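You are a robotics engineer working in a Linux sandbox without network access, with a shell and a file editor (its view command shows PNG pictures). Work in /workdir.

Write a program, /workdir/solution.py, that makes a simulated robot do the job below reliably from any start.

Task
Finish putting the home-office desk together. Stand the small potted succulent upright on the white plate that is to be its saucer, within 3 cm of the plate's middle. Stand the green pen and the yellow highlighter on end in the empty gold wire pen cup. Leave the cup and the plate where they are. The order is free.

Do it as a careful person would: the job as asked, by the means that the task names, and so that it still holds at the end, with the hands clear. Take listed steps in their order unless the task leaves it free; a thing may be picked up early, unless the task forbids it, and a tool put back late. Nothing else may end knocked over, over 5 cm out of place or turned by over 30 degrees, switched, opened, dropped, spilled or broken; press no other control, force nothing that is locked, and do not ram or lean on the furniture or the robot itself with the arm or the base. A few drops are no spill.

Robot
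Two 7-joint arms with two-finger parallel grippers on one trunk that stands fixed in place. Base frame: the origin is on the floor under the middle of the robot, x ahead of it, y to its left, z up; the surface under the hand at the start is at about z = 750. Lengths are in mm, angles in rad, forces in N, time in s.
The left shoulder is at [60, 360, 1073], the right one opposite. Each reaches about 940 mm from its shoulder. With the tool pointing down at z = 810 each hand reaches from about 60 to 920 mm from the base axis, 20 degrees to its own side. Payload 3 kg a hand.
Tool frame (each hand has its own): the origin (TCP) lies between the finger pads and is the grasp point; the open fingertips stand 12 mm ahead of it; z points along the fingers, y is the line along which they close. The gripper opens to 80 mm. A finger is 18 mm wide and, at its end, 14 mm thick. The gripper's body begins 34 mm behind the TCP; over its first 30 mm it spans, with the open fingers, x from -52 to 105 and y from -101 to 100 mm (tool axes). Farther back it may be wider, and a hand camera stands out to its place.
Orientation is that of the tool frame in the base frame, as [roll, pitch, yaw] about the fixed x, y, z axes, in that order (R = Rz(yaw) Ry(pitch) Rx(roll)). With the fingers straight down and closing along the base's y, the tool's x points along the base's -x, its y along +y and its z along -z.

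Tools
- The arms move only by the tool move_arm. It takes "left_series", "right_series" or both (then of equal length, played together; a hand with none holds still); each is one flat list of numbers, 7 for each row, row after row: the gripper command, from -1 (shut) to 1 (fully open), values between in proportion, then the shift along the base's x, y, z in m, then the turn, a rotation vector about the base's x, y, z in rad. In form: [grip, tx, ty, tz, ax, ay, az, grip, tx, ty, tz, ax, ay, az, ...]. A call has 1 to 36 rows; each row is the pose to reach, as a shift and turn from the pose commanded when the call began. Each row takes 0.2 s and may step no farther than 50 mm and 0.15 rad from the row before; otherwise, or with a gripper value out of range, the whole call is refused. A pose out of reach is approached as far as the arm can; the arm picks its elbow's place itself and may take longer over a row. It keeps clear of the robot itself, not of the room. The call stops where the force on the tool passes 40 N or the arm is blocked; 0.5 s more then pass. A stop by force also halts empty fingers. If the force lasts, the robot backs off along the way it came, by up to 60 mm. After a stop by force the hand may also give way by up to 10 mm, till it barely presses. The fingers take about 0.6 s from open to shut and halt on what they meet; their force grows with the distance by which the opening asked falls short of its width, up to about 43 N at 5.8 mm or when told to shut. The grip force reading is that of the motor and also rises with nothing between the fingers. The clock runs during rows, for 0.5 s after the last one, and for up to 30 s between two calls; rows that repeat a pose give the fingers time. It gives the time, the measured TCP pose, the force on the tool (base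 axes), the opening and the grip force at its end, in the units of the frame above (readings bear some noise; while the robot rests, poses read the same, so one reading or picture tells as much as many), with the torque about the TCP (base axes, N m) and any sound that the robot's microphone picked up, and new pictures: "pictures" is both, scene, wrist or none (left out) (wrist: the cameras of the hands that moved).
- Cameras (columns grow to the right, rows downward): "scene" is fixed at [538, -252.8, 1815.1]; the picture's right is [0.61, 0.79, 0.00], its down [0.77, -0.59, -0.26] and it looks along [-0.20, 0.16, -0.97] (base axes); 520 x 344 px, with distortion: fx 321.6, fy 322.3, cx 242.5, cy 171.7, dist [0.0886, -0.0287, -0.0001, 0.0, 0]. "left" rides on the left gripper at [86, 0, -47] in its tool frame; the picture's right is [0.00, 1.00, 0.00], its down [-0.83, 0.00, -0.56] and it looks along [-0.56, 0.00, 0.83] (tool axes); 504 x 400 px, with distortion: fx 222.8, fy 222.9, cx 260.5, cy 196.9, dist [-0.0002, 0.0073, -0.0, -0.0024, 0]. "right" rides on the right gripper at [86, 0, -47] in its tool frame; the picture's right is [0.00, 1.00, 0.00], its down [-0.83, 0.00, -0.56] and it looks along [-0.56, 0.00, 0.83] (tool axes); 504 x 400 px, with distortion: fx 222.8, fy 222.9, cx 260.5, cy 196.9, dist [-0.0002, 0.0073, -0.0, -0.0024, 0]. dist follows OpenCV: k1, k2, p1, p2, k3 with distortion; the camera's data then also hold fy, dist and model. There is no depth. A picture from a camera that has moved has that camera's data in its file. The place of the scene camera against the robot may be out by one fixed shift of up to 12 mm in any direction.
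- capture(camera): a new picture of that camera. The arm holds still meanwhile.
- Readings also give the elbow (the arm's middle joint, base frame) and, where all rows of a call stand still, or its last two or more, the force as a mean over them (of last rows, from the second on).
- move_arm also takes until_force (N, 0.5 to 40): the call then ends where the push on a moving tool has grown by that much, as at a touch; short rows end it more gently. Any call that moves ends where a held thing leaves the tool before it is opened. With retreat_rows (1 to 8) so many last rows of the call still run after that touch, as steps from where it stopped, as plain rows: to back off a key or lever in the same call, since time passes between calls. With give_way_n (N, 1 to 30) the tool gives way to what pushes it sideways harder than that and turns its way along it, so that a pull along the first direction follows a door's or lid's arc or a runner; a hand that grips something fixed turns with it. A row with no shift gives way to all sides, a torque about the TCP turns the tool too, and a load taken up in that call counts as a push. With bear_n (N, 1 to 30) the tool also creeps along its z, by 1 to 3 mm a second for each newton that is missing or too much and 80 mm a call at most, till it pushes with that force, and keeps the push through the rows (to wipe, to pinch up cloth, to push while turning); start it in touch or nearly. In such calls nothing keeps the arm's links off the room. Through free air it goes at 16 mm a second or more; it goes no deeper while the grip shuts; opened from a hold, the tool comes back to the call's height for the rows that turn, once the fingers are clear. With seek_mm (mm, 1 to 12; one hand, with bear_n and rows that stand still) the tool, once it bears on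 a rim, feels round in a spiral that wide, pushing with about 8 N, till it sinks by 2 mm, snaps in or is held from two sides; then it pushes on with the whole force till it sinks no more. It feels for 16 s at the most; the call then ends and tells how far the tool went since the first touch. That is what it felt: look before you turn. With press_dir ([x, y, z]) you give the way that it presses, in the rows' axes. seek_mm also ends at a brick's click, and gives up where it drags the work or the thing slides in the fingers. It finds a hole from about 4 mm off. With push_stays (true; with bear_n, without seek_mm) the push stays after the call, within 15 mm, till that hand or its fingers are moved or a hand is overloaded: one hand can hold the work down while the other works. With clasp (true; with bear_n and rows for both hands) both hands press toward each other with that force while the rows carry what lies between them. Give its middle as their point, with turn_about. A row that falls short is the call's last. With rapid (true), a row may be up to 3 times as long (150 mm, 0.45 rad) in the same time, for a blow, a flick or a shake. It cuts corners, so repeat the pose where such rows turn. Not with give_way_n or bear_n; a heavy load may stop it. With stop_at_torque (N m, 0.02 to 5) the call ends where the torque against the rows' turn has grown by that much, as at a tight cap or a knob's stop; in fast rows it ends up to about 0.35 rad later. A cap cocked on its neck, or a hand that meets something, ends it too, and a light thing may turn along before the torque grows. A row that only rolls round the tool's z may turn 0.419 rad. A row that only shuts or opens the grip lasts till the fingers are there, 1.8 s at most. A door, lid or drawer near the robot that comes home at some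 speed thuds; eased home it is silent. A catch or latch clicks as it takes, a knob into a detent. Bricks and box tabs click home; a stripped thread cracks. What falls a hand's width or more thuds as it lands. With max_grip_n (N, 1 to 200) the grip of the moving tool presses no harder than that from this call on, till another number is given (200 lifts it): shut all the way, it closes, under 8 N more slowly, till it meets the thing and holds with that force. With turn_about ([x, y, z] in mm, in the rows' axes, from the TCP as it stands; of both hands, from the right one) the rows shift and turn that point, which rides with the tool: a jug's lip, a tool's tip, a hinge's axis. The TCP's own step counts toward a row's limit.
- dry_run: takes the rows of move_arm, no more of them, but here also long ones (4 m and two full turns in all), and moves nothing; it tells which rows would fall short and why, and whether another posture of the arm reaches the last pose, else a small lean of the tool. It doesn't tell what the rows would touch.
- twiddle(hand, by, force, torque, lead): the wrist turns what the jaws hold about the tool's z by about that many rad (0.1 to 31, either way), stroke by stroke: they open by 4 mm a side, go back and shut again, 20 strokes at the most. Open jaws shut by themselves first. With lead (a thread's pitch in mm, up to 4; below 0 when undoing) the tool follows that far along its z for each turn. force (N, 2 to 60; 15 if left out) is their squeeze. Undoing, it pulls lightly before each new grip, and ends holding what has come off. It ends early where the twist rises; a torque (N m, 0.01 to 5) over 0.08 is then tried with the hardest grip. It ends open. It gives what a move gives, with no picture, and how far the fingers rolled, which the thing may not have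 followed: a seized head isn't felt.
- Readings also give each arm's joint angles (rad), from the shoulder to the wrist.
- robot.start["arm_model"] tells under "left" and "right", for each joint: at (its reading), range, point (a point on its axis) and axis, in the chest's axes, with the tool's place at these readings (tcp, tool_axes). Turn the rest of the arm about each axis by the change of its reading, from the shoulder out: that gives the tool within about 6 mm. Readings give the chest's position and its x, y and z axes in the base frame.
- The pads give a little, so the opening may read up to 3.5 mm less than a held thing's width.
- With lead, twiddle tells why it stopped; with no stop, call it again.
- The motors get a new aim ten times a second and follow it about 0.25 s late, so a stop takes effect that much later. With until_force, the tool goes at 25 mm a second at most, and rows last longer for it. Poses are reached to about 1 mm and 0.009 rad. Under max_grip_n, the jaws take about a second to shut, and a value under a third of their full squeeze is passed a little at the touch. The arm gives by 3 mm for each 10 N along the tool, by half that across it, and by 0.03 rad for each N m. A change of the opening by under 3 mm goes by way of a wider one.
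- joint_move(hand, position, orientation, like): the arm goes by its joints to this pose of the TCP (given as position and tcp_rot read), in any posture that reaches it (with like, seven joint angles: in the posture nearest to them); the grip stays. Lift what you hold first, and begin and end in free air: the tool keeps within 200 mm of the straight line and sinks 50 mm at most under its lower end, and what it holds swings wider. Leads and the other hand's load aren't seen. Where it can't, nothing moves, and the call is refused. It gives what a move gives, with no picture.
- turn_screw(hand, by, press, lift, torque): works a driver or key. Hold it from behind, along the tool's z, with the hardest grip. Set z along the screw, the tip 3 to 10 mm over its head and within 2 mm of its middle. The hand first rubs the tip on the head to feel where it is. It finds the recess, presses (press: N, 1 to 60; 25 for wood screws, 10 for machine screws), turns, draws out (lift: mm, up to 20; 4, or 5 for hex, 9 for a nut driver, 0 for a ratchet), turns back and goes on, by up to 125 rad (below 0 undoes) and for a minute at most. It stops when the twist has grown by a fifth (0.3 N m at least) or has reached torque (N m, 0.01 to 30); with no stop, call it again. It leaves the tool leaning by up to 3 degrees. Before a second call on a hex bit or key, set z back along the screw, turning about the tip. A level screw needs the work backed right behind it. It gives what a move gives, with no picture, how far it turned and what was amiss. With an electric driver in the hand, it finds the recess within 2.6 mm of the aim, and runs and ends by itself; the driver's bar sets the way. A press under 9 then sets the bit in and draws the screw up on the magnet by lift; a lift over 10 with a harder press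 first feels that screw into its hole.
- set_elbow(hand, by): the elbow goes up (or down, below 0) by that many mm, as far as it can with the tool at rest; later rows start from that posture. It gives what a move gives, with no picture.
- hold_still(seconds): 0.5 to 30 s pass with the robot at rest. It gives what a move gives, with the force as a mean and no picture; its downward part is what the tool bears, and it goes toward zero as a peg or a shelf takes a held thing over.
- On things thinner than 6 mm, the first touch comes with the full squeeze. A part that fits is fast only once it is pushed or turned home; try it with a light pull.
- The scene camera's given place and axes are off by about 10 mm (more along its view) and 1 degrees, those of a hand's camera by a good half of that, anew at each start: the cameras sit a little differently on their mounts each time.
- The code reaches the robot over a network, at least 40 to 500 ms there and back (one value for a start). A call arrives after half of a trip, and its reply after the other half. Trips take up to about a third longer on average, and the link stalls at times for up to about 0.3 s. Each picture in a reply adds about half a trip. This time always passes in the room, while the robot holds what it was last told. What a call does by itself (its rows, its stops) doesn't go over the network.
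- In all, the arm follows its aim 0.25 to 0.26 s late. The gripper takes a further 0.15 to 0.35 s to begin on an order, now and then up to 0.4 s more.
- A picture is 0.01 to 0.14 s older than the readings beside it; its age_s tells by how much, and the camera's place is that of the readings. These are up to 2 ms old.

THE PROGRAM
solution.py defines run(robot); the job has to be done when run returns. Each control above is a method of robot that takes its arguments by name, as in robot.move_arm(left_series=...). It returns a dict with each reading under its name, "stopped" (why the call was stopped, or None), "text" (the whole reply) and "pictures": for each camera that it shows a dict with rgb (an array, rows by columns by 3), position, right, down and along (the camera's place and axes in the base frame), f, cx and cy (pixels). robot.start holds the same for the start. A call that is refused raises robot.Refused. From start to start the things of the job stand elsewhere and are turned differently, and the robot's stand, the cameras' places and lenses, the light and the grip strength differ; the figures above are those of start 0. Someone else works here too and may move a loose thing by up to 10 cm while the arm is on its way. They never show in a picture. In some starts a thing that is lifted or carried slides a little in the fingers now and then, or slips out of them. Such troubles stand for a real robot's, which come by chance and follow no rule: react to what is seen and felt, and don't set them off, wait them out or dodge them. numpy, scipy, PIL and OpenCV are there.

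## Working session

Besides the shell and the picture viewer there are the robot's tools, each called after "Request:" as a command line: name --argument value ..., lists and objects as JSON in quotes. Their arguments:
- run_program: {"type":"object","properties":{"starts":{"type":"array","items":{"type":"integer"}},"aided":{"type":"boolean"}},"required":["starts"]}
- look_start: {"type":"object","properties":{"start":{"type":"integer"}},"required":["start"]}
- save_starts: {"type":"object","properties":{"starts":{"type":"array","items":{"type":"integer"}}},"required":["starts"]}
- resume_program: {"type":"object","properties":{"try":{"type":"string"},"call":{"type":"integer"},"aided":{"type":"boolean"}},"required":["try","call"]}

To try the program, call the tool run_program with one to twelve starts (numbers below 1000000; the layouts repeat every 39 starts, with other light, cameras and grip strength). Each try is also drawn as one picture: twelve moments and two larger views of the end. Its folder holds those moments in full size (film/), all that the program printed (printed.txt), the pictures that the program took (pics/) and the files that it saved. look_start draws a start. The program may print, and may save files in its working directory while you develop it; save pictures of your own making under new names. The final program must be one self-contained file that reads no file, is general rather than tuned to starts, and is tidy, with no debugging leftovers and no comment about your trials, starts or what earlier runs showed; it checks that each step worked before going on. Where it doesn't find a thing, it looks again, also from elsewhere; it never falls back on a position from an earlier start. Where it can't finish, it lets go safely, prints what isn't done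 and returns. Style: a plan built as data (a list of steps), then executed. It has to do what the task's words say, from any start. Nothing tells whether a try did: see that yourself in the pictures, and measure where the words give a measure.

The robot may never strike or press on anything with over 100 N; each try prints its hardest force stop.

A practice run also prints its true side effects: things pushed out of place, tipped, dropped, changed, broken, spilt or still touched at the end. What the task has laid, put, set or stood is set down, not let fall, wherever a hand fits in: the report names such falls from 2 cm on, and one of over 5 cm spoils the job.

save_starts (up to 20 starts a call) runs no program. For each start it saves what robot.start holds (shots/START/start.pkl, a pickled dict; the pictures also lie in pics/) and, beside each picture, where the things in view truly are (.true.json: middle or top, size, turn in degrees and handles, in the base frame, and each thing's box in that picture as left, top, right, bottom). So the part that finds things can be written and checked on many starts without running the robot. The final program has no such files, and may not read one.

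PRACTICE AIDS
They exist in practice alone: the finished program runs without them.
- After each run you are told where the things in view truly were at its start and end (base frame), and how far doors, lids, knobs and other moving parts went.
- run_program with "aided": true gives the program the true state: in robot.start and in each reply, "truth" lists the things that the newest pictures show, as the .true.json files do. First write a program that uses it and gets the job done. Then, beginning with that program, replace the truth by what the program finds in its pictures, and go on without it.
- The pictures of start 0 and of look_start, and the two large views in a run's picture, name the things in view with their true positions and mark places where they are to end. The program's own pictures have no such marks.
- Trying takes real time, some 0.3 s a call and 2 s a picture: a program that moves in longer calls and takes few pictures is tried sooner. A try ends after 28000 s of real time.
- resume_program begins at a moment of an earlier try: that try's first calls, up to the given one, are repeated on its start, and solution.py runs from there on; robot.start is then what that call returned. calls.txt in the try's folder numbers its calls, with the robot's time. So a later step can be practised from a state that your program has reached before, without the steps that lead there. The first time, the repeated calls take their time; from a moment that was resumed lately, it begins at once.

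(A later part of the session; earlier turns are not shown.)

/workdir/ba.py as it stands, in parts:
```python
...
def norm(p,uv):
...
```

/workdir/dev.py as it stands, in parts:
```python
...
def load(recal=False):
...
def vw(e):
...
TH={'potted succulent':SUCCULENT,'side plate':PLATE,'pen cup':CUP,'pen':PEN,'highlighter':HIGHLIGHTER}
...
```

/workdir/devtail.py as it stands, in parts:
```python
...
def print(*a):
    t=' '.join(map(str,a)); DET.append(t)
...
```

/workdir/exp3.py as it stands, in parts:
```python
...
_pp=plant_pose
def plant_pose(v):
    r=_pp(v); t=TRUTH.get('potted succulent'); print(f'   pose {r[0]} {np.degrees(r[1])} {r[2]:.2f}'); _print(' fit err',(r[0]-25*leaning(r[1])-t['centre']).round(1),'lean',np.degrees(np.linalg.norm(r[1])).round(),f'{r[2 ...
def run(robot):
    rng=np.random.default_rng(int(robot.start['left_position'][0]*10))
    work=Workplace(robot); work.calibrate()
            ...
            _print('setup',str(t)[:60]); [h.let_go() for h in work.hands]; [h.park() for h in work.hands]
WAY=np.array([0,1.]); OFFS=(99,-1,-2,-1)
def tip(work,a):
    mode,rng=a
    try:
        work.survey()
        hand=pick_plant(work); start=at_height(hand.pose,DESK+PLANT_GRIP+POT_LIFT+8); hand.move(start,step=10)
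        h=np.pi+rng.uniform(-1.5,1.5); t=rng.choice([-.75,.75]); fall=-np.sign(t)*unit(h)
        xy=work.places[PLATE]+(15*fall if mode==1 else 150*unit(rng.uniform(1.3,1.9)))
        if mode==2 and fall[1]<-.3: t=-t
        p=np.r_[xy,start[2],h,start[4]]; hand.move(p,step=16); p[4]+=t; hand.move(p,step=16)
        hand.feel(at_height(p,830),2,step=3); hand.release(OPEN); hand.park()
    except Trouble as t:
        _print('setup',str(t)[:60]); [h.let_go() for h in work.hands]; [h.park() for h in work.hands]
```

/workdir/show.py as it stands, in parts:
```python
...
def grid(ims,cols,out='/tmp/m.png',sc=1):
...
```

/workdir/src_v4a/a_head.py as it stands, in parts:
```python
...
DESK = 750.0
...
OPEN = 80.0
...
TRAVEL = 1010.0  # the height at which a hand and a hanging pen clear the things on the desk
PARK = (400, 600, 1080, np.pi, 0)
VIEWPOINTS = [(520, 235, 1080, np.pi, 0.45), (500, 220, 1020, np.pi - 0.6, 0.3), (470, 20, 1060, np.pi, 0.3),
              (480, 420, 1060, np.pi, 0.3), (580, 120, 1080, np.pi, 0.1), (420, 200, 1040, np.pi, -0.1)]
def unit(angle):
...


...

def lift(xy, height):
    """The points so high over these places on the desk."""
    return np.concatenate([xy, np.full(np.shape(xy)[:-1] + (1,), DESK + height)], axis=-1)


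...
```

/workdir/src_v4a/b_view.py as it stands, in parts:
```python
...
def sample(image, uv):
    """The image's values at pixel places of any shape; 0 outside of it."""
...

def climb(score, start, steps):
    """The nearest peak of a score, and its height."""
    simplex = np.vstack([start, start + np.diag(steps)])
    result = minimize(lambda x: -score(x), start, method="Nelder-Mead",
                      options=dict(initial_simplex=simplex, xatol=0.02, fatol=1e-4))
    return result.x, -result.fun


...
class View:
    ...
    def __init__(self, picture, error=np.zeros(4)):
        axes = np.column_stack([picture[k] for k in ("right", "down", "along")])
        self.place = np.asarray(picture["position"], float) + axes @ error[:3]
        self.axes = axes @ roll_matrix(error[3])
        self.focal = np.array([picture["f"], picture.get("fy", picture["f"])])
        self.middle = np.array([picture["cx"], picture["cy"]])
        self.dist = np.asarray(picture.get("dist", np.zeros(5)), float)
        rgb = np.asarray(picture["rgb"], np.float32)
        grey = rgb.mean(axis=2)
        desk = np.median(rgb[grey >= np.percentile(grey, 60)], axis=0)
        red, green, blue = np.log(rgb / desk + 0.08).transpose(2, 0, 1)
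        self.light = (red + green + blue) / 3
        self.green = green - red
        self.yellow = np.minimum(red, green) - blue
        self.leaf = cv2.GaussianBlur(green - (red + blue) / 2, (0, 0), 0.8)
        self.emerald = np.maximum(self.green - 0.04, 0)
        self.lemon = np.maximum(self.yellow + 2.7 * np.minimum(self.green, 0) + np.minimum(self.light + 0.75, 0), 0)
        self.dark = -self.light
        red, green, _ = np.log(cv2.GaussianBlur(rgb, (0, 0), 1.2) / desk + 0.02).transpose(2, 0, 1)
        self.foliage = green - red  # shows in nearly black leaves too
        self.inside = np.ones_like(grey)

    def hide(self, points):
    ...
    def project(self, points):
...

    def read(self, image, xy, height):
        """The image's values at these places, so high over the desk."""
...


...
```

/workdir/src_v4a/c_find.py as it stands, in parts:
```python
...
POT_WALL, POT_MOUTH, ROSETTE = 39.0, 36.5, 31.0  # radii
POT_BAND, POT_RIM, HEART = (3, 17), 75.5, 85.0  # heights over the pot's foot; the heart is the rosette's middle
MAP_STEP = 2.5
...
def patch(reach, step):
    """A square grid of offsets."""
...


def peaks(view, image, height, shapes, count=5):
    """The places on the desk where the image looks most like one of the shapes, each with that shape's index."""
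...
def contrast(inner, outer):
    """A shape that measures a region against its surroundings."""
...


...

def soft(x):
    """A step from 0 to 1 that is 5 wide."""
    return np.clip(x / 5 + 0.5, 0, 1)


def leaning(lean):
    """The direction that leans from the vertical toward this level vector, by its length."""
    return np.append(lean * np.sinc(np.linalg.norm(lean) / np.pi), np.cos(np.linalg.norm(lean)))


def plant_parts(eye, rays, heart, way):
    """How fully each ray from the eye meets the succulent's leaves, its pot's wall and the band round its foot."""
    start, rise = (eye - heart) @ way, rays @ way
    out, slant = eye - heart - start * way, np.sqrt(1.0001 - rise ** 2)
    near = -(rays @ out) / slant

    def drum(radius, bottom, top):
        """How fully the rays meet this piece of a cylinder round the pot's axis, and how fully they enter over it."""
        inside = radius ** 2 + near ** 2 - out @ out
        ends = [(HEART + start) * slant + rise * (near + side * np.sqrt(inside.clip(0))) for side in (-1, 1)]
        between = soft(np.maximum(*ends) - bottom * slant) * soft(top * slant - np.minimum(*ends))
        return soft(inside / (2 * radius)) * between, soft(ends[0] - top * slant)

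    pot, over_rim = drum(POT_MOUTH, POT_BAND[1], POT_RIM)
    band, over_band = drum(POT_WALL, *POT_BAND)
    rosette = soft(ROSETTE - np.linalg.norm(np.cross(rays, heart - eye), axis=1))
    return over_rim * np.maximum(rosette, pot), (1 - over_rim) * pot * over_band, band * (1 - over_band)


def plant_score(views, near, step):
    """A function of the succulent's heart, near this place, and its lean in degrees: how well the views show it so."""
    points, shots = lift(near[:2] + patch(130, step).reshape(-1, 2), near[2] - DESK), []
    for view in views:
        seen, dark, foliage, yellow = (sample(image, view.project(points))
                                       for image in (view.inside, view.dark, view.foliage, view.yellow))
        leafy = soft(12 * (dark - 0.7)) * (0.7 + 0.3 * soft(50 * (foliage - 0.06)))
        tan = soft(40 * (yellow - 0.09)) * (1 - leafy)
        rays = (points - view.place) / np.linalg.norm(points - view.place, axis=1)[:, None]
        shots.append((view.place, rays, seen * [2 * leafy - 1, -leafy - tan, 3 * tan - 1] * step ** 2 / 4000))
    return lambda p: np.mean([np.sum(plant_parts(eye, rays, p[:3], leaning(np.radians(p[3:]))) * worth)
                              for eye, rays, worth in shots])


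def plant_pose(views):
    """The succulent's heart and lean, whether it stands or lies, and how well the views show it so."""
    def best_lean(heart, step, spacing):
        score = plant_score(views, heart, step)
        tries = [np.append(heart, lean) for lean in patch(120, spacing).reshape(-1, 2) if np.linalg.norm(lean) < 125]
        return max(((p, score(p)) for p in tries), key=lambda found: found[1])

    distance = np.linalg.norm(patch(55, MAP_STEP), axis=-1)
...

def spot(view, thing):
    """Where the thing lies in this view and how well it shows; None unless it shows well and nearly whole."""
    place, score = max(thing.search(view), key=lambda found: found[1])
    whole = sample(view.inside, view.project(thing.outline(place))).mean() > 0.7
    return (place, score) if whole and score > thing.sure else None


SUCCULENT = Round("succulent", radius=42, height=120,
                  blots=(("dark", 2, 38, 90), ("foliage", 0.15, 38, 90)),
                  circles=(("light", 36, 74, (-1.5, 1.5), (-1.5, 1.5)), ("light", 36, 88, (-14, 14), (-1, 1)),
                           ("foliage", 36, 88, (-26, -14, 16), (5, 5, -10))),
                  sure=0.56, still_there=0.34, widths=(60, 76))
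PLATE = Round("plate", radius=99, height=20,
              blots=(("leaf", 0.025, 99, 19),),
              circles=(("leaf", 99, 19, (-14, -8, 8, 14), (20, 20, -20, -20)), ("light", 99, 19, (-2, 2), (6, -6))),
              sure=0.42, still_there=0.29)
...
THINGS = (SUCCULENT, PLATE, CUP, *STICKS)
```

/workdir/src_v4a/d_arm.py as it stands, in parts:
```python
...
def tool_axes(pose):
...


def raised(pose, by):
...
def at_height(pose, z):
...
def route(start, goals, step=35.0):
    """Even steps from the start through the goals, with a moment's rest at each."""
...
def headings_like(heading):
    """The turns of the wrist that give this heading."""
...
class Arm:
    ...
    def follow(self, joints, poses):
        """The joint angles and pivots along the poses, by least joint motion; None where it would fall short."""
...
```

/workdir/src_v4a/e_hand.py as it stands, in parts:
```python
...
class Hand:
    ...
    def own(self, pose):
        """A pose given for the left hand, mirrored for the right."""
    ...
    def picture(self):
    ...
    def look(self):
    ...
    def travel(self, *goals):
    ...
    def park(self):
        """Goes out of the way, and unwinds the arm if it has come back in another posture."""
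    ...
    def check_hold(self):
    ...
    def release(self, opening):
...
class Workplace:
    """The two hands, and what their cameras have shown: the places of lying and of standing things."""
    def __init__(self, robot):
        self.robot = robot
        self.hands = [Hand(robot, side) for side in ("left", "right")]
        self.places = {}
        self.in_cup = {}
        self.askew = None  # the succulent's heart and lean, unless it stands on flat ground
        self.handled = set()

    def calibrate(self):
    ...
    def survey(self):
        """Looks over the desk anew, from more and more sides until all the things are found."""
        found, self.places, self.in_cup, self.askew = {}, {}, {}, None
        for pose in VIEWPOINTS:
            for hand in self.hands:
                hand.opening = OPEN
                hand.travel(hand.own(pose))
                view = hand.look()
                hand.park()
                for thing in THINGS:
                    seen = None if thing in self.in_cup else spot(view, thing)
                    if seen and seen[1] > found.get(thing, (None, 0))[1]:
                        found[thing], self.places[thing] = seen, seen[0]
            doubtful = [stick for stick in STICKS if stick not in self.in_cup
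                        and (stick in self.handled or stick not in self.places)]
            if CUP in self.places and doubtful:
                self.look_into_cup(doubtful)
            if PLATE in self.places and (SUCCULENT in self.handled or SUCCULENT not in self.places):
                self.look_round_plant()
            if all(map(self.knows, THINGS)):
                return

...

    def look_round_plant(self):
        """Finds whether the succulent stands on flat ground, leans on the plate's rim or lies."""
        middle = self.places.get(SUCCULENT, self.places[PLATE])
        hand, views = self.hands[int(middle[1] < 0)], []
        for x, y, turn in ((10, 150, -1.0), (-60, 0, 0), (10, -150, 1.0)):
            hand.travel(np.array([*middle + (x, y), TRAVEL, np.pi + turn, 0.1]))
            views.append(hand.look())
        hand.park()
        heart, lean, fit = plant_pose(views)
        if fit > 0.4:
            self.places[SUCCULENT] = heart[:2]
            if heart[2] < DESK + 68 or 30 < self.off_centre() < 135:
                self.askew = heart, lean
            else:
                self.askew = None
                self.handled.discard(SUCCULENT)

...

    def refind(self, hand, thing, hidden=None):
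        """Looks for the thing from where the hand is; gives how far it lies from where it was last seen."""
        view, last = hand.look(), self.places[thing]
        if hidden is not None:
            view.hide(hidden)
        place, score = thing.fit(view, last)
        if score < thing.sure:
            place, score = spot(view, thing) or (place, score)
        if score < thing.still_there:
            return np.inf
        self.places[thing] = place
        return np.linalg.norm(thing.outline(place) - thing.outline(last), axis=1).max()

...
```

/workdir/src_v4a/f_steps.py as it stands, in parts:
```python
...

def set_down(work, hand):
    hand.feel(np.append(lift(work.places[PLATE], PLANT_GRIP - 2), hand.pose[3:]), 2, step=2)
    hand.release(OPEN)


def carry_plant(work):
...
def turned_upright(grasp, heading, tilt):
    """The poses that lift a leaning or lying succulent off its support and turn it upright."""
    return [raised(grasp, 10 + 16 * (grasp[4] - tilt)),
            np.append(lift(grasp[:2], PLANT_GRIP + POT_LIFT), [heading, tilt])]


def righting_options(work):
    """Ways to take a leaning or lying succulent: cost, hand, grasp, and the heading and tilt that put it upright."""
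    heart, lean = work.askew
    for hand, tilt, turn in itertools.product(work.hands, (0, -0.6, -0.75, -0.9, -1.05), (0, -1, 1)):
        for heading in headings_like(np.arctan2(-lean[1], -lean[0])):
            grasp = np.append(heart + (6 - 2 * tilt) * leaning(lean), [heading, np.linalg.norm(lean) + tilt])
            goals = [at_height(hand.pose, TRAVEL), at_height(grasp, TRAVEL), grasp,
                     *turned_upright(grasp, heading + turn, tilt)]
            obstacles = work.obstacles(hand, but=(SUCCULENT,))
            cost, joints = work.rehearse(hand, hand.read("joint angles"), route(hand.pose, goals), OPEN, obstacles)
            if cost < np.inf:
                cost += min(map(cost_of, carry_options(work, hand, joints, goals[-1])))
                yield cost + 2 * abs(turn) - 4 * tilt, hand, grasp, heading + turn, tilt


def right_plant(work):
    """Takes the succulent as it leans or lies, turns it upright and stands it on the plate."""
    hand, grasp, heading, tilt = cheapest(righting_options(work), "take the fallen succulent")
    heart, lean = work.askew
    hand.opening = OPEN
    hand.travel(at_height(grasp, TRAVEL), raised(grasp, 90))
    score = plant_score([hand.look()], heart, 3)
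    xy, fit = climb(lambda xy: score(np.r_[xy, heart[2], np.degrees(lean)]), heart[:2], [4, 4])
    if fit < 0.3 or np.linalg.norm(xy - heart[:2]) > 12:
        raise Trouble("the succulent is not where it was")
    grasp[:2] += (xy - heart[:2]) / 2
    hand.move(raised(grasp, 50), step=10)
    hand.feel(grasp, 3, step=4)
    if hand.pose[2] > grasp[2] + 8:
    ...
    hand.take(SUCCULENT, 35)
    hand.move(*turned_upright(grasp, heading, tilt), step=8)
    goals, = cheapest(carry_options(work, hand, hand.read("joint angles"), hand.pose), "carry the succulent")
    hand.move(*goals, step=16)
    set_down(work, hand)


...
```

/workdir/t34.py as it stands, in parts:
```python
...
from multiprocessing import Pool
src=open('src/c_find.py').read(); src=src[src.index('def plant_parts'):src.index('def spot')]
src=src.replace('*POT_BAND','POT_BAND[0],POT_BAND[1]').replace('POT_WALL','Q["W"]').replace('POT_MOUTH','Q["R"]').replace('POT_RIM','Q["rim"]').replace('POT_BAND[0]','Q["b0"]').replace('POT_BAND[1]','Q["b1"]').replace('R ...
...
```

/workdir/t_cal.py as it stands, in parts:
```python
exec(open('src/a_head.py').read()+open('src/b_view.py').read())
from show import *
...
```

```bash
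cd /workdir && python - <<'EOF'
s=open('src/c_find.py').read()
a=s.index('def plant_parts'); b=s.index('def spot')
new='''def plant_parts(eye, rays, heart, way):
    """How fully each ray from the eye meets the succulent's leaves, its pot's wall, its band, or passes close by."""
    start, rise = (eye - heart) @ way, rays @ way
    out, slant = eye - heart - start * way, np.sqrt(1.0001 - rise ** 2)
    near = -(rays @ out) / slant

    def drum(radius, bottom, top):
        """How fully the rays meet this piece of a cylinder round the pot's axis, and how fully they enter over it."""
        inside = radius ** 2 + near ** 2 - out @ out
        ends = [(HEART + start) * slant + rise * (near + side * np.sqrt(inside.clip(0))) for side in (-1, 1)]
        between = soft(np.maximum(*ends) - bottom * slant) * soft(top * slant - np.minimum(*ends))
        return soft(inside / (2 * radius)) * between, soft(ends[0] - top * slant)

    pot, over_rim = drum(POT_MOUTH, POT_BAND[1], POT_RIM)
    band, over_band = drum(POT_WALL, *POT_BAND)
    rosette = soft(ROSETTE - np.linalg.norm(np.cross(rays, heart - eye), axis=1))
    surroundings = drum(POT_WALL + 25, -25, HEART + 50)[0] - drum(POT_WALL + 6, -5, HEART + 36)[0]
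    return (over_rim * np.maximum(rosette, pot), (1 - over_rim) * pot * over_band, band * (1 - over_band),
            surroundings)


def plant_colours(view):
    """Where the picture is as dark as the succulent's leaves, and where as tan as the band round its pot's foot."""
    leafy = soft(12 * (view.dark - 0.7)) * soft(40 * (view.foliage + 0.09))
    tan = soft(40 * (view.yellow - 0.09)) * soft(20 * (0.5 - view.yellow)) * soft(12 * (0.6 - view.dark))
    return leafy * (0.7 + 0.3 * soft(50 * (view.foliage - 0.06))), tan


def plant_score(views, near, step):
    """A function of the succulent's heart, near this place, and its lean in degrees: how well the views show it so."""
    points, shots = lift(near[:2] + patch(130, step).reshape(-1, 2), near[2] - DESK), []
    for view in views:
        seen, leafy, tan = (sample(image, view.project(points)) for image in (view.inside, *plant_colours(view)))
        rays = (points - view.place) / np.linalg.norm(points - view.place, axis=1)[:, None]
        worth = [2 * leafy - 1, -leafy - tan, 3 * tan - 1, -leafy - tan]
        shots.append((view.place, rays, seen * worth * step ** 2 / 4000))

    def score(p):
        way = leaning(np.radians(p[3:]))
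        foot = p[2] - DESK - max(HEART * way[2], 0) - POT_WALL * np.hypot(*way[:2])
        afloat = max(-6 - foot, foot - PLATE.height - 6, np.linalg.norm(p[3:]) - 110, 0)
        return np.mean([np.sum(plant_parts(eye, rays, p[:3], way) * worth) for eye, rays, worth in shots]) - afloat / 20
    return score


def plant_pose(views):
    """The succulent's heart and lean, whether it stands or lies, and how well the views show it so."""
    def best_lean(heart, step, spacing):
        score = plant_score(views, heart, step)
        tries = [np.append(heart, lean) for lean in patch(120, spacing).reshape(-1, 2) if np.linalg.norm(lean) < 110]
        return max(((p, score(p)) for p in tries), key=lambda found: found[1])

    distance = np.linalg.norm(patch(55, MAP_STEP), axis=-1)
    hearts = [lift(xy, height) for height in (42, 90) for view in views
              for xy, _ in peaks(view, plant_colours(view)[0], height, [contrast(distance < 30, distance < 55)], 4)]
    found = []
    for pose, _ in sorted((best_lean(heart, 8, 30) for heart in hearts), key=lambda found: -found[1])[:3]:
        pose, _ = climb(plant_score(views, pose[:3], 5), pose, [8] * 5)
        found.append(climb(plant_score(views, pose[:3], 3), best_lean(pose[:3], 5, 10)[0], [4] * 5))
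    pose, fit = max(found, key=lambda found: found[1])
    return pose[:3], np.radians(pose[3:]), fit


'''
open('src/c_find.py','w').write(s[:a]+new+s[b:])
EOF
sed -i 's/^    return f"{k} {n} {i} true.*$/    return f"{k} {n[4:]} tilt {p['"'"'tilt'"'"']} err {np.linalg.norm(c-p['"'"'centre'"'"']):.0f} z {h[2]:.0f} lean {np.degrees(np.linalg.norm(l)):.0f} dir {np.degrees(np.arctan2(l[1],l[0])):.0f} fit {f:.2f} {time.time()-t:.0f}s"/' t36.py
OMP_NUM_THREADS=1 timeout 570 python t36.py | paste - -
```

```text
0 start12 tilt 22 err 3 z 845 lean 21 dir -110 fit 0.73 8s	1 start12 tilt 0 err 4 z 838 lean 1 dir 45 fit 0.64 9s
2 start12 tilt 90 err 4 z 787 lean 93 dir 66 fit 0.86 10s	3 start12 tilt 0 err 3 z 838 lean 1 dir 45 fit 0.67 9s
4 start12 tilt 24 err 3 z 844 lean 23 dir -110 fit 0.72 8s	5 start12 tilt 0 err 4 z 838 lean 1 dir 26 fit 0.67 8s
6 start3 tilt 24 err 3 z 848 lean 22 dir -109 fit 0.76 7s	7 start3 tilt 0 err 2 z 841 lean 1 dir 109 fit 0.69 7s
8 start3 tilt 90 err 2 z 790 lean 93 dir 76 fit 0.82 7s	9 start3 tilt 0 err 1 z 841 lean 1 dir 93 fit 0.70 8s
10 start3 tilt 0 err 1 z 855 lean 1 dir 114 fit 0.72 7s	11 start3 tilt 0 err 2 z 841 lean 1 dir 117 fit 0.68 7s
12 start3 tilt 0 err 2 z 841 lean 1 dir 146 fit 0.70 7s	13 start5 tilt 20 err 2 z 847 lean 19 dir -107 fit 0.75 7s
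14 start5 tilt 0 err 2 z 840 lean 0 dir -175 fit 0.67 7s	15 start5 tilt 0 err 4 z 853 lean 1 dir 140 fit 0.71 8s
16 start5 tilt 0 err 3 z 840 lean 2 dir 97 fit 0.67 7s	17 start5 tilt 0 err 4 z 839 lean 2 dir 115 fit 0.65 8s
18 start5 tilt 0 err 3 z 840 lean 1 dir 128 fit 0.67 7s	19 start5 tilt 22 err 1 z 847 lean 21 dir -107 fit 0.74 9s
20 start5 tilt 0 err 3 z 840 lean 1 dir -154 fit 0.66 9s	21 start1 tilt 90 err 5 z 790 lean 96 dir 64 fit 1.55 9s
22 start1 tilt 0 err 3 z 842 lean 2 dir 87 fit 0.67 8s	23 start1 tilt 90 err 2 z 796 lean 93 dir 115 fit 0.87 8s
24 start1 tilt 0 err 3 z 842 lean 1 dir 80 fit 0.69 7s	25 start1 tilt 90 err 3 z 787 lean 98 dir 101 fit 0.88 7s
26 start1 tilt 0 err 3 z 842 lean 2 dir 88 fit 0.67 7s	27 start1 tilt 90 err 3 z 794 lean 95 dir -53 fit 1.36 8s
28 start1 tilt 90 err 2 z 794 lean 95 dir -53 fit 1.34 9s	29 start1 tilt 90 err 3 z 794 lean 95 dir -53 fit 1.35 7s
30 start1 tilt 90 err 2 z 794 lean 95 dir -53 fit 1.34 7s	31 start16 tilt 0 err 40 z 840 lean 71 dir -102 fit 0.35 9s
32 start16 tilt 0 err 5 z 832 lean 1 dir 17 fit 0.40 7s	33 start16 tilt 0 err 183 z 782 lean 104 dir -140 fit 0.36 8s
34 start16 tilt 0 err 184 z 782 lean 103 dir -140 fit 0.36 8s	35 start16 tilt 0 err 180 z 781 lean 110 dir -127 fit 0.36 8s
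36 start16 tilt 0 err 5 z 833 lean 0 dir 70 fit 0.44 8s	37 start16 tilt 0 err 4 z 833 lean 0 dir -15 fit 0.38 9s
38 start16 tilt 0 err 182 z 783 lean 98 dir -136 fit 0.36 9s	39 start21 tilt 90 err 2 z 789 lean 94 dir 58 fit 0.84 7s
40 start21 tilt 90 err 1 z 789 lean 93 dir 58 fit 0.84 6s	41 start21 tilt 90 err 2 z 789 lean 94 dir 58 fit 0.84 10s
42 start21 tilt 90 err 2 z 789 lean 93 dir 58 fit 0.87 6s	43 start24 tilt 90 err 4 z 785 lean 93 dir 112 fit 0.89 6s
44 start24 tilt 0 err 3 z 838 lean 0 dir 117 fit 0.77 7s	45 start24 tilt 90 err 3 z 792 lean 92 dir 124 fit 0.99 8s
46 start24 tilt 0 err 3 z 838 lean 0 dir -38 fit 0.76 5s	47 start24 tilt 0 err 4 z 837 lean 0 dir -3 fit 0.77 5s
48 start24 tilt 0 err 3 z 838 lean 0 dir 6 fit 0.77 7s	49 start24 tilt 90 err 2 z 793 lean 92 dir -102 fit 1.22 6s
50 start24 tilt 0 err 3 z 838 lean 1 dir -45 fit 0.78 7s	
```

```bash
cd /workdir && cat > t39.py <<'EOF'
from t33 import *
import sys
from multiprocessing import Pool
D=[]
for f in sorted(glob.glob('runs/02[01]*/log.pkl')):
    log=pickle.load(open(f,'rb')); ii=[i for i,e in enumerate(log) if e['tag']=='look_round_plant'][::3]
    for i in ii:
        es=[e for e in log[i-5:i] if e['tag']=='survey'][-2:] if i>4 else log[:2]
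        p=log[i+2]['T']['potted succulent']
        if len(es)==2 and (p['tilt']>5 or 'start16' in f): D.append((f[9:-8],i,es,p))
def one(k):
    n,i,es,p=D[k]; views=[vw(e) for e in es]
    t=time.time(); h,l,f=plant_pose(views)
    c=h-25*leaning(l)
    return f"{n} {i} tilt {p['tilt']} err {np.linalg.norm(c-p['centre']):.0f} lean {np.degrees(np.linalg.norm(l)):.0f} fit {f:.2f} {time.time()-t:.0f}s"
if __name__=='__main__':
    with Pool(2) as pool:
        for s in pool.imap(one,range(len(D))): print(s,flush=True)
EOF
OMP_NUM_THREADS=1 timeout 570 python t39.py | paste - -
```

```text
start12 7 tilt 22 err 13 lean 1 fit 0.33 7s	start12 24 tilt 90 err 273 lean 110 fit 1.35 5s
start12 41 tilt 24 err 337 lean 110 fit 1.42 5s	start3 7 tilt 24 err 326 lean 110 fit 0.77 5s
start3 24 tilt 90 err 2 lean 93 fit 0.93 4s	start5 7 tilt 20 err 19 lean 20 fit 0.28 6s
start5 58 tilt 22 err 6 lean 21 fit 0.29 5s	start1 7 tilt 90 err 5 lean 100 fit 0.47 6s
start1 24 tilt 90 err 512 lean 90 fit 0.29 4s	start1 41 tilt 90 err 4 lean 97 fit 0.48 4s
start1 58 tilt 90 err 545 lean 95 fit 0.29 7s	start1 63 tilt 90 err 267 lean 101 fit -0.00 4s
start1 68 tilt 90 err 265 lean 102 fit -0.00 6s	start1 73 tilt 90 err 859 lean 71 fit -0.01 4s
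start16 2 tilt 0 err 314 lean 110 fit 0.55 4s	start16 8 tilt 0 err 317 lean 110 fit 0.41 6s
start16 14 tilt 0 err 314 lean 110 fit 0.53 5s	start16 20 tilt 0 err 28 lean 77 fit 0.42 6s
start16 26 tilt 0 err 315 lean 110 fit 0.53 5s	start16 31 tilt 0 err 29 lean 77 fit 0.39 4s
start16 36 tilt 0 err 317 lean 110 fit 0.47 6s	start16 41 tilt 0 err 314 lean 110 fit 0.47 5s
start21 11 tilt 90 err 4 lean 96 fit 0.75 6s	start21 17 tilt 90 err 3 lean 96 fit 0.73 4s
start21 23 tilt 90 err 2 lean 95 fit 0.74 5s	start21 29 tilt 90 err 3 lean 95 fit 0.77 5s
start24 7 tilt 90 err 273 lean 110 fit 1.04 8s	start24 24 tilt 90 err 417 lean 102 fit 1.20 9s
start24 61 tilt 90 err 447 lean 110 fit 1.06 6s	
```

```bash
cd /workdir && cat > t40.py <<'EOF'
from t39 import *
ims=[]
for k in (1,3,27):
    n,i,es,p=D[k]; views=[vw(e) for e in es]
    h,l,f=plant_pose(views); print(n,i,h,np.degrees(l),f)
    for v,e in zip(views,es):
        im=e['pic']['rgb'].copy(); leafy,tan=plant_colours(v)
        a,b=v.project(np.array([h,h-85*leaning(l)])).astype(int)
        cv2.line(im,tuple(map(int,a)),tuple(map(int,b)),(255,0,255),2); cv2.circle(im,tuple(map(int,a)),5,(0,255,255),2)
        ims+=[im,np.dstack([u8(tan,0,1),u8(leafy,0,1),u8(1-v.inside,0,3)])]
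grid(ims,4,sc=.75)
EOF
OMP_NUM_THREADS=1 python t40.py
```

```text
start12 24 [276.5 105.8 812.6] [-21. 108.] 1.3475362607490329
start3 7 [313.6  98.9 808.2] [-19.3 108.3] 0.7712112351461992
start24 24 [219.9  81.1 814.2] [-92.3  42.7] 1.196197688392163
```

View /tmp/m.png

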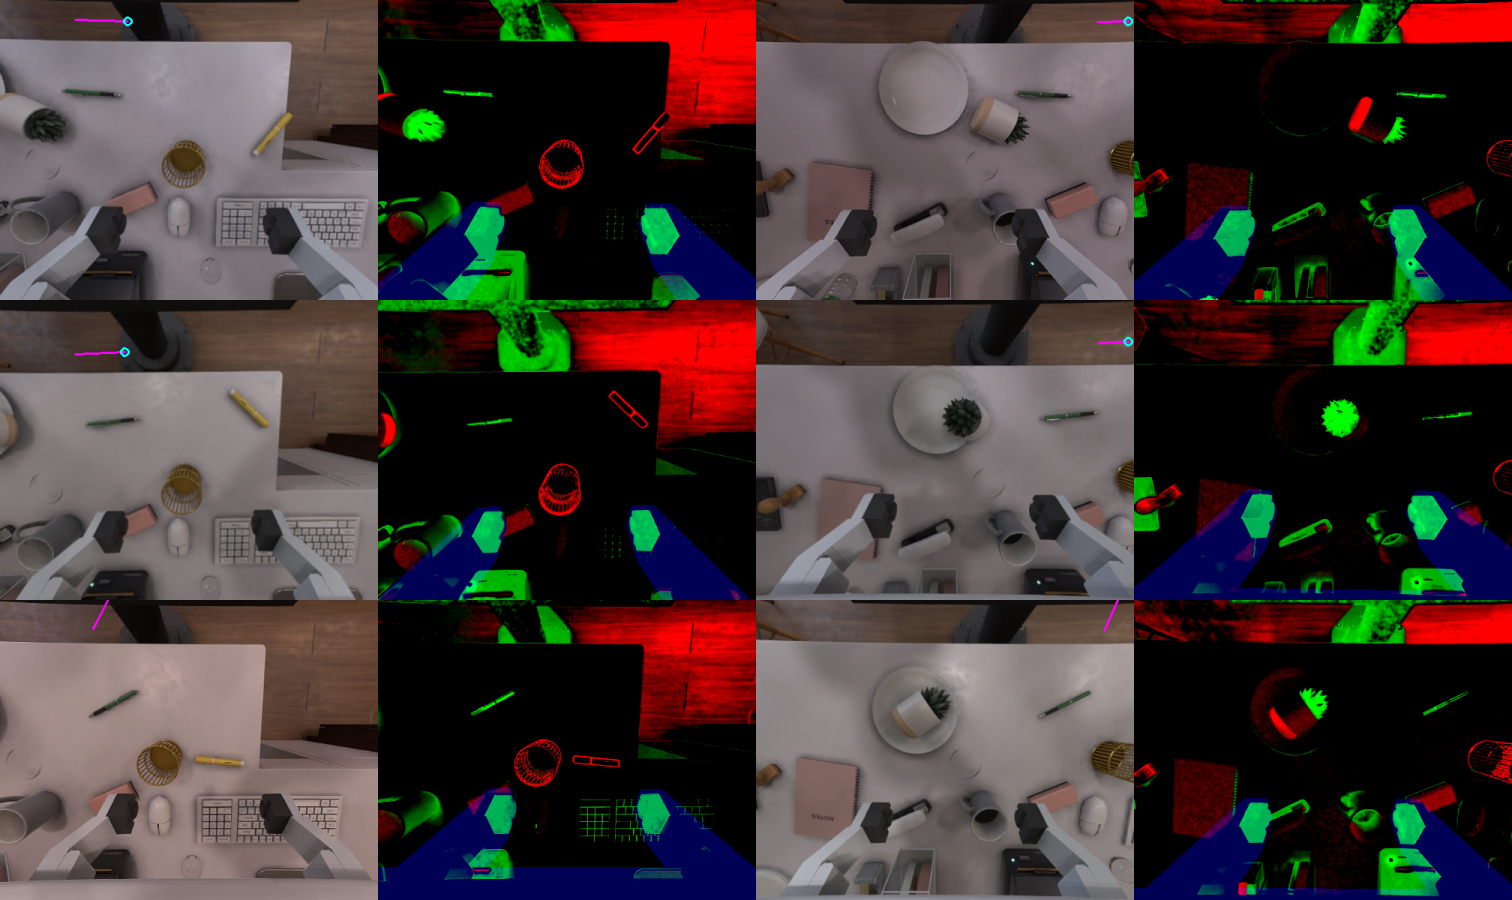

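```bash
cd /workdir && python - <<'EOF'
s=open('src/c_find.py').read()
a=s.index('def plant_colours'); b=s.index('def plant_score')
s=s[:a]+s[b:]
s=s.replace("(view.inside, *plant_colours(view))","(view.inside, view.leafy, view.tan)").replace("plant_colours(view)[0]","view.leafy")
a=s.index('def soft'); b=s.index('def leaning')
soft=s[a:b]; s=s[:a]+s[b:]
open('src/c_find.py','w').write(s)
s=open('src/a_head.py').read()
s=s.replace("def lift(",soft+"def lift(")
open('src/a_head.py','w').write(s)
s=open('src/b_view.py').read()
s=s.replace('''        self.inside = np.ones_like(grey)
''','''        self.leafy = soft(12 * (self.dark - 0.7)) * soft(40 * (self.foliage + 0.09))
        self.leafy *= 0.7 + 0.3 * soft(50 * (self.foliage - 0.06))
        self.tan = islands(soft(40 * (self.yellow - 0.09)) * soft(20 * (0.5 - self.yellow))
                           * soft(12 * (0.6 - self.dark)))  # the band round the pot's foot, but not the floor
        self.inside = np.ones_like(grey)
''')
s=s.replace('''def climb(''','''def islands(image):
    """The image without those of its bright regions that run out of the picture."""
    _, regions = cv2.connectedComponents(np.uint8(cv2.GaussianBlur(image, (0, 0), 1.5) > 0.3))
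    return image * ~np.isin(regions, np.setdiff1d(np.r_[regions[0], regions[-1], regions[:, 0], regions[:, -1]], 0))


def climb(''')
open('src/b_view.py','w').write(s)
EOF
OMP_NUM_THREADS=1 timeout 570 python t39.py | paste - - ; OMP_NUM_THREADS=1 timeout 400 python t36.py | paste - -
```

```text
start12 7 tilt 22 err 18 lean 25 fit 0.28 5s	start12 24 tilt 90 err 3 lean 95 fit 0.77 5s
start12 41 tilt 24 err 18 lean 23 fit 0.27 6s	start3 7 tilt 24 err 3 lean 22 fit 0.46 5s
start3 24 tilt 90 err 2 lean 93 fit 0.93 5s	start5 7 tilt 20 err 19 lean 20 fit 0.28 5s
start5 58 tilt 22 err 6 lean 21 fit 0.29 6s	start1 7 tilt 90 err 5 lean 100 fit 0.47 5s
start1 24 tilt 90 err 6 lean 93 fit 0.26 6s	start1 41 tilt 90 err 4 lean 97 fit 0.48 4s
start1 58 tilt 90 err 611 lean 104 fit 0.02 5s	start1 63 tilt 90 err 611 lean 104 fit 0.00 5s
start1 68 tilt 90 err 611 lean 104 fit 0.02 6s	start1 73 tilt 90 err 611 lean 103 fit 0.01 6s
start16 2 tilt 0 err 28 lean 76 fit 0.45 5s	start16 8 tilt 0 err 27 lean 70 fit 0.40 5s
start16 14 tilt 0 err 27 lean 70 fit 0.40 4s	start16 20 tilt 0 err 26 lean 67 fit 0.43 5s
start16 26 tilt 0 err 25 lean 63 fit 0.43 5s	start16 31 tilt 0 err 26 lean 65 fit 0.39 4s
start16 36 tilt 0 err 27 lean 69 fit 0.42 5s	start16 41 tilt 0 err 27 lean 69 fit 0.40 4s
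start21 11 tilt 90 err 4 lean 96 fit 0.75 4s	start21 17 tilt 90 err 3 lean 96 fit 0.73 5s
start21 23 tilt 90 err 2 lean 95 fit 0.74 5s	start21 29 tilt 90 err 3 lean 95 fit 0.77 4s
start24 7 tilt 90 err 3 lean 96 fit 0.51 5s	start24 24 tilt 90 err 5 lean 93 fit 0.21 7s
start24 61 tilt 90 err 3 lean 96 fit 0.46 5s	
0 start12 tilt 22 err 3 z 845 lean 21 dir -110 fit 0.73 7s	1 start12 tilt 0 err 4 z 838 lean 1 dir 45 fit 0.64 7s
2 start12 tilt 90 err 4 z 787 lean 93 dir 66 fit 0.86 9s	3 start12 tilt 0 err 3 z 838 lean 1 dir 45 fit 0.67 6s
4 start12 tilt 24 err 3 z 844 lean 23 dir -110 fit 0.72 6s	5 start12 tilt 0 err 4 z 838 lean 1 dir 26 fit 0.67 6s
6 start3 tilt 24 err 3 z 848 lean 22 dir -109 fit 0.76 7s	7 start3 tilt 0 err 2 z 841 lean 1 dir 109 fit 0.69 6s
8 start3 tilt 90 err 2 z 790 lean 93 dir 76 fit 0.82 6s	9 start3 tilt 0 err 1 z 841 lean 1 dir 93 fit 0.70 7s
10 start3 tilt 0 err 1 z 855 lean 1 dir 114 fit 0.72 7s	11 start3 tilt 0 err 2 z 841 lean 1 dir 117 fit 0.68 6s
12 start3 tilt 0 err 2 z 841 lean 1 dir 146 fit 0.70 7s	13 start5 tilt 20 err 2 z 847 lean 19 dir -107 fit 0.75 7s
14 start5 tilt 0 err 2 z 840 lean 0 dir -175 fit 0.67 6s	15 start5 tilt 0 err 4 z 853 lean 1 dir 140 fit 0.71 7s
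16 start5 tilt 0 err 3 z 840 lean 2 dir 97 fit 0.67 6s	17 start5 tilt 0 err 4 z 839 lean 2 dir 115 fit 0.65 7s
18 start5 tilt 0 err 3 z 840 lean 1 dir 128 fit 0.67 6s	19 start5 tilt 22 err 1 z 847 lean 21 dir -107 fit 0.74 7s
20 start5 tilt 0 err 3 z 840 lean 1 dir -154 fit 0.66 7s	21 start1 tilt 90 err 5 z 790 lean 96 dir 64 fit 1.55 8s
22 start1 tilt 0 err 3 z 842 lean 2 dir 87 fit 0.67 5s	23 start1 tilt 90 err 2 z 796 lean 93 dir 115 fit 0.87 7s
24 start1 tilt 0 err 3 z 842 lean 1 dir 80 fit 0.69 4s	25 start1 tilt 90 err 3 z 787 lean 98 dir 101 fit 0.88 6s
26 start1 tilt 0 err 3 z 842 lean 2 dir 88 fit 0.67 6s	27 start1 tilt 90 err 3 z 794 lean 95 dir -53 fit 1.36 7s
28 start1 tilt 90 err 2 z 794 lean 95 dir -53 fit 1.34 8s	29 start1 tilt 90 err 3 z 794 lean 95 dir -53 fit 1.35 7s
30 start1 tilt 90 err 2 z 794 lean 95 dir -53 fit 1.34 7s	31 start16 tilt 0 err 180 z 781 lean 109 dir -139 fit 0.48 9s
32 start16 tilt 0 err 6 z 833 lean 1 dir -134 fit 0.43 8s	33 start16 tilt 0 err 178 z 782 lean 104 dir -135 fit 0.51 9s
34 start16 tilt 0 err 180 z 782 lean 105 dir -138 fit 0.49 8s	35 start16 tilt 0 err 180 z 782 lean 102 dir -135 fit 0.47 8s
36 start16 tilt 0 err 175 z 782 lean 102 dir -132 fit 0.44 8s	37 start16 tilt 0 err 177 z 782 lean 100 dir -133 fit 0.48 7s
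38 start16 tilt 0 err 181 z 781 lean 106 dir -139 fit 0.48 7s	39 start21 tilt 90 err 2 z 789 lean 94 dir 58 fit 0.84 8s
40 start21 tilt 90 err 1 z 789 lean 93 dir 58 fit 0.84 8s	41 start21 tilt 90 err 2 z 789 lean 94 dir 58 fit 0.84 9s
42 start21 tilt 90 err 2 z 789 lean 93 dir 58 fit 0.87 7s	43 start24 tilt 90 err 4 z 785 lean 93 dir 112 fit 0.90 7s
44 start24 tilt 0 err 3 z 838 lean 0 dir 117 fit 0.77 6s	45 start24 tilt 90 err 3 z 792 lean 92 dir 124 fit 0.99 9s
46 start24 tilt 0 err 3 z 838 lean 0 dir -38 fit 0.76 6s	47 start24 tilt 0 err 4 z 837 lean 0 dir -3 fit 0.77 6s
48 start24 tilt 0 err 3 z 838 lean 0 dir 6 fit 0.77 7s	49 start24 tilt 90 err 2 z 793 lean 92 dir -102 fit 1.22 6s
50 start24 tilt 0 err 3 z 838 lean 1 dir -45 fit 0.78 6s	
```

```bash
cd /workdir && cat src/d_arm.py && python - <<'EOF'
s=open('src/e_hand.py').read()
s=s.replace('''        for pose in VIEWPOINTS:
            for hand in self.hands:
                hand.opening = OPEN
                hand.travel(hand.own(pose))
                view = hand.look()
                hand.park()
                for thing in THINGS:
                    seen = None if thing in self.in_cup else spot(view, thing)
                    if seen and seen[1] > found.get(thing, (None, 0))[1]:
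                        found[thing], self.places[thing] = seen, seen[0]
''','''        for pose in VIEWPOINTS:
            views = []
            for hand in self.hands:
                hand.opening = OPEN
                hand.travel(hand.own(pose))
                views.append(hand.look())
                hand.park()
            for view, thing in itertools.product(views, THINGS):
                seen = None if thing in self.in_cup else spot(view, thing)
                if seen and seen[1] > found.get(thing, (None, 0))[1]:
                    found[thing], self.places[thing] = seen, seen[0]
''')
s=s.replace('''            if PLATE in self.places and (SUCCULENT in self.handled or SUCCULENT not in self.places):
                self.look_round_plant()
''','''            if PLATE in self.places:
                amiss = self.on_plate_rim() if SUCCULENT in self.places else pose is VIEWPOINTS[-1]
                if amiss or SUCCULENT in self.handled:
                    self.look_round_plant(views)
''')
a=s.index('    def look_round_plant'); b=s.index('    def refind')
s=s[:a]+'''    def look_round_plant(self, overviews):
        """Finds whether the succulent stands on flat ground, leans on the plate's rim or lies."""
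        if SUCCULENT in self.places:
            middle = self.places[SUCCULENT]
        else:
            heart, _, fit = plant_pose(overviews)
            middle = np.clip(heart[:2] if fit > 0.15 else self.places[PLATE], (350, -450), (650, 450))
        hand, views = self.hands[int(middle[1] < 0)], []
        for x, y, turn in ((10, 150, -1.0), (-60, 0, 0), (10, -150, 1.0)):
            hand.travel(np.array([*middle + (x, y), TRAVEL, np.pi + turn, 0.1]))
            views.append(hand.look())
        hand.park()
        heart, lean, fit = plant_pose(views)
        if fit > 0.55:
            self.places[SUCCULENT] = heart[:2]
            self.askew = (heart, lean) if heart[2] < DESK + 68 or self.on_plate_rim() else None
            if not self.askew:
                self.handled.discard(SUCCULENT)

    def off_centre(self):
        return np.linalg.norm(self.places[SUCCULENT] - self.places[PLATE])

    def on_plate_rim(self):
        """Whether the succulent is neither on the plate's flat middle nor clear of the plate."""
        return 30 < self.off_centre() < 135

'''+s[b:]
s=s.replace('''        self.handled = set()
''','''        self.handled = set()  # what needs a closer look, since a hand has been at it
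''')
open('src/e_hand.py','w').write(s)
s=open('src/f_steps.py').read()
s=s.replace('''hand.pose[3:]), 2, step=2)
    hand.release(OPEN)
''','''hand.pose[3:]), 2, step=2)
    hand.check_hold()
    hand.release(OPEN)
''')
s=s.replace('''            set_down(work, hand)
            return
''','''            set_down(work, hand)
            work.handled.discard(SUCCULENT)
            return
''')
open('src/f_steps.py','w').write(s)
EOF
ls shots | tr '\n' ' '
```

```text
# ---------------------------------------------------------------- poses, room and reach
# A pose is [x, y, z, heading, tilt]. At no tilt the fingers point down and the camera's side faces the heading;
# tilt swings the fingers toward the heading. The fingers always close along a level line.

def tool_axes(pose):
    ahead, (cos, sin) = np.append(unit(pose[3]), 0), unit(pose[4])
    x, z = ahead * cos + UP * sin, ahead * sin - UP * cos
    return np.column_stack([x, [ahead[1], -ahead[0], 0], z])


def raised(pose, by):
    return pose + [0, 0, by, 0, 0]


def at_height(pose, z):
    return raised(pose, z - pose[2])


def route(start, goals, step=35.0):
    """Even steps from the start through the goals, with a moment's rest at each."""
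    poses = []
    for a, b in itertools.pairwise([start, *goals]):
        count = max(np.linalg.norm((b - a)[:3]) / step, np.linalg.norm((b - a)[3:]) / min(0.12, step / 100))
        poses += [*np.linspace(a, b, int(count) + 2)[1:], b]
    return poses


def headings_like(heading):
    """The turns of the wrist that give this heading."""
    middle = np.pi + wrap(heading - np.pi)
    return [h for h in middle + 2 * np.pi * np.arange(-1, 2) if abs(h - np.pi) < 4.2]


def finger_points(width):
    return np.array([(x, side * (width / 2 + y), z) for x in (-9, 9) for side in (1, -1)
                     for z in np.linspace(12, -30, 7) for y in (0, 14 + max(0, -0.6 * z))])


def swept(poses, points):
    """Where points of the tool come to lie at each of the poses."""
    return np.array([points @ tool_axes(pose).T + pose[:3] for pose in poses])


def tube(xy, inner, outer, height):
    """An upright ring or post, as a function that gives the distance of points from it."""
    def distance(points):
        out = np.linalg.norm(points[..., :2] - xy, axis=-1)
        return np.hypot(np.maximum(np.maximum(inner - out, out - outer), 0),
                        np.maximum(points[..., 2] - DESK - height, 0))
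    return distance


def rod(a, b, radius):
    def distance(points):
        share = np.clip((points - a) @ (b - a) / ((b - a) @ (b - a)), 0, 1)
        return np.linalg.norm(points - a - share[..., None] * (b - a), axis=-1) - radius
    return distance


def crowding(points, obstacles, padding=0.0):
    """A cost that grows as the points near any obstacle, and is endless where they touch one."""
    gaps = np.array([(distance(points) - padding).min() for distance in obstacles])
    return np.inf if gaps.min() < 3 else np.sum(np.maximum(20 / gaps - 1, 0))


class Arm:
    """The arm's kinematics, to tell beforehand how it will follow a route."""

    def __init__(self, start, side):
        model = start["arm_model"][side]
        chest, origin = np.array(start["chest axes"], float), np.array(start["chest position"], float)
        self.home = np.array(model["at"], float)
        self.low, self.high = np.array(model["range"], float).T
        self.pivots = np.array(model["point"]) @ chest + origin
        self.spins = np.array(model["axis"]) @ chest
        self.place = np.array(model["tcp"]) @ chest + origin
        self.axes = (np.array(model["tool_axes"]) @ chest).T

    def forward(self, joints):
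        """The tool's place and axes, and each joint's pivot and axis."""
        turns = Rotation.from_rotvec(self.spins * (joints - self.home)[:, None]).as_matrix()
        rotation, shift, pivots, spins = np.eye(3), np.zeros(3), np.empty((7, 3)), np.empty((7, 3))
        for i in range(7):
            pivots[i], spins[i] = rotation @ self.pivots[i] + shift, rotation @ self.spins[i]
            rotation = rotation @ turns[i]
            shift = pivots[i] - rotation @ self.pivots[i]
        return rotation @ self.place + shift, rotation @ self.axes, pivots, spins

    def follow(self, joints, poses):
        """The joint angles and pivots along the poses, by least joint motion; None where it would fall short."""
        track, places = [], []
        for pose in poses:
            goal = tool_axes(pose)
            for _ in range(6):
                place, axes, pivots, spins = self.forward(joints)
                turn = goal @ axes.T
                miss = np.append((pose[:3] - place) / 1000, (turn - turn.T)[[2, 0, 1], [1, 2, 0]] / 2)
                if abs(miss).max() < 0.002:
                    break
                jacobian = np.vstack([np.cross(spins, place - pivots).T / 1000, spins.T])
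                change = jacobian.T @ np.linalg.solve(jacobian @ jacobian.T + 1e-4 * np.eye(6), miss)
                joints = np.clip(joints + change, self.low, self.high)
            else:
                return None
            track.append(joints)
            places.append(pivots)
        return np.array(track), np.array(places)

    def strain(self, track):
        """A cost for long joint travel, for joints near their stops and for a stretched elbow."""
        margins = np.minimum(track - self.low, self.high - track).min(axis=0)
        travel = abs(np.diff(track, axis=0))
        return (0.08 * travel.sum() + np.sum(np.maximum(0.45 - margins, 0) ** 2) * 40
                + 20 * max(travel.max() - 0.25, 0) + 6 * max(0.9 - abs(track[:, 3]).min(), 0))
0 1 10 11 12 13 14 15 16 17 18 19 2 20 21 22 23 24 25 3 4 5 6 7 8 9 
```

```bash
cd /workdir && cat > t41.py <<'EOF'
from dev import *
import sys, types
from multiprocessing import Pool
def mk(s):
    st=pickle.load(open(f'shots/{s}/start.pkl','rb')); rb=types.SimpleNamespace(start=st); w=Workplace(rb)
    for c in ['scene','left','right']:
        for t in json.load(open(f'shots/{s}/pics/000_{c}.true.json'))['things']:
            if t['name'] in ('side plate','pen cup') and 'centre' in t: w.places[TH[t['name']]]=np.array(t['centre'][:2],float)
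    for h in w.hands:
        park=h.own(PARK); q=h.arm.follow(h.read('joint angles'),route(h.pose,[park]))[0][-1]
        h.reading[f'{h.side}_joint angles']=q; h.reading[f'{h.side}_position']=park[:3]; h.reading[f'{h.side}_tcp_rot']=Rotation.from_matrix(tool_axes(park)).as_euler('xyz')
    return w
def one(a):
    s,off,d=a; w=mk(s); way=unit(np.radians(d)); c=w.places[PLATE]+off
    heart=lift(c+25*way,46 if np.linalg.norm(off)<50 else 40); w.askew=heart,way*np.radians(93); w.places[SUCCULENT]=heart[:2]
    b=min(righting_options(w),key=cost_of,default=(np.inf,))
    return '  --- ' if b[0]==np.inf else f'{b[0]:3.0f}{b[1].side[0]}{"+" if b[2][4]>0 else "-"} '
if __name__=='__main__':
    with Pool(2) as pool:
        for s,off in ((1,(20,0)),(1,(0,150)),(3,(0,0)),(3,(90,120)),(12,(0,0)),(12,(0,150))):
            print(s,mk(s).places[PLATE].round(),off,''.join(pool.map(one,[(s,np.array(off),d) for d in range(0,360,30)])),flush=True)
EOF
time OMP_NUM_THREADS=1 python t41.py
```

```text
1 [ 412. -367.] (20, 0)  14r+  10r+   8l+   9r+  12r+   ---  11l+   ---   ---   ---   ---  19r+ 
1 [ 412. -367.] (0, 150)  20r+   6l+   6l+   8r+   7r+  13r+  10l+  11l+   9l+   ---   ---   --- 
3 [ 441. -280.] (0, 0)  15r+   8l+   9r+   8r+   9r+   8l+   8l+   6l+   ---   ---   ---  27r+ 
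3 [ 441. -280.] (90, 120)  14r+   9l+   7l+   5r+   4r+   7r+  10l+   6l+   5l+   ---   ---  28r+ 
12 [ 391. -289.] (0, 0)  22r+   8l+  10l+  13r+  12r+   8l+   9l+   7l+   ---   ---   ---   --- 
12 [ 391. -289.] (0, 150)  10l+   7l+   8r+   7r+   6r+   7l+   9l+   9l+   8l+   8l+  13l+  15l+ 
real	0m35.300s
user	1m6.361s
sys	0m0.179s
```

```bash
cd /workdir && python - <<'EOF'
s=open('src/f_steps.py').read()
s=s.replace("raised(grasp, 10 + 16 * (grasp[4] - tilt))","raised(grasp, 10 + 16 * abs(grasp[4] - tilt))")
s=s.replace('''    for hand, tilt, turn in itertools.product(work.hands, (0, -0.6, -0.75, -0.9, -1.05), (0, -1, 1)):
        for heading in headings_like(np.arctan2(-lean[1], -lean[0])):
            grasp = np.append(heart + (6 - 2 * tilt) * leaning(lean), [heading, np.linalg.norm(lean) + tilt])
            goals = [at_height(hand.pose, TRAVEL), at_height(grasp, TRAVEL), grasp,
                     *turned_upright(grasp, heading + turn, tilt)]
''','''    for hand, side, slant, turn in itertools.product(work.hands, (1, -1), (0, 0.6, 0.75, 0.9, 1.05), (0, -1, 1)):
        for heading in headings_like(np.arctan2(*-side * lean[::-1])):
            grasp = np.append(heart + (6 + 2 * slant) * leaning(lean), [heading, side * (np.linalg.norm(lean) - slant)])
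            goals = [at_height(hand.pose, TRAVEL), at_height(grasp, TRAVEL), grasp,
                     *turned_upright(grasp, heading + turn, -side * slant)]
''')
s=s.replace("yield cost + 2 * abs(turn) - 4 * tilt, hand, grasp, heading + turn, tilt","yield cost + 2 * abs(turn) + 4 * slant - 4 * side, hand, grasp, heading + turn, -side * slant")
open('src/f_steps.py','w').write(s)
EOF
time OMP_NUM_THREADS=1 python t41.py
```

```text
1 [ 412. -367.] (20, 0)  10r+   6r+   4l+   5r+   8r+   ---   7l+   ---  18r-  16r-  14r-  15r+ 
1 [ 412. -367.] (0, 150)  16r+   2l+   2l+   4r+   3r+   9r+   6l+   7l+   5l+   ---   ---  18r- 
3 [ 441. -280.] (0, 0)  11r+   4l+   5r+   4r+   5r+   4l+   4l+   2l+  22r-  18r-  13r-  13r- 
3 [ 441. -280.] (90, 120)  10r+   5l+   3l+   1r+  -0r+   3r+   6l+   2l+   1l+   ---  15r-  14r- 
12 [ 391. -289.] (0, 0)  18r+   4l+   6l+   9r+   8r+   4l+   5l+   3l+   ---  16r-  20r-  17r- 
12 [ 391. -289.] (0, 150)   6l+   3l+   4r+   3r+   2r+   3l+   5l+   5l+   4l+   4l+   9l+  11l+ 
real	0m54.504s
user	1m42.309s
sys	0m0.145s
```

```bash
cd /workdir && python - <<'EOF'
s=open('src/f_steps.py').read()
s=s.replace('''heading, tilt), step=8)
''','''heading, tilt), step=8)
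    hand.check_hold()
''')
open('src/f_steps.py','w').write(s)
s=open('exp3.py').read()
s=s.replace("OFFS=(99,-1,-2,-1)","OFFS=(-3,99,-3,-2)")
s=s.replace("fall=-np.sign(t)*unit(h)\n","fall=-np.sign(t)*unit(h)\n        if mode==3: h=rng.uniform(1.6,2.4); t=.75; fall=-unit(h); mode=1\n")
s=s.replace("r=_pp(v); t=TRUTH","r=_pp(v)\n    if len(v)==2: return r\n    t=TRUTH")
open('exp3.py','w').write(s)
EOF
awk 'length>120' src/*.py; python build.py dev && cat exp3.py >> solution.py && python -c "import ast;ast.parse(open('solution.py').read())"
```

```text
(no output)
```

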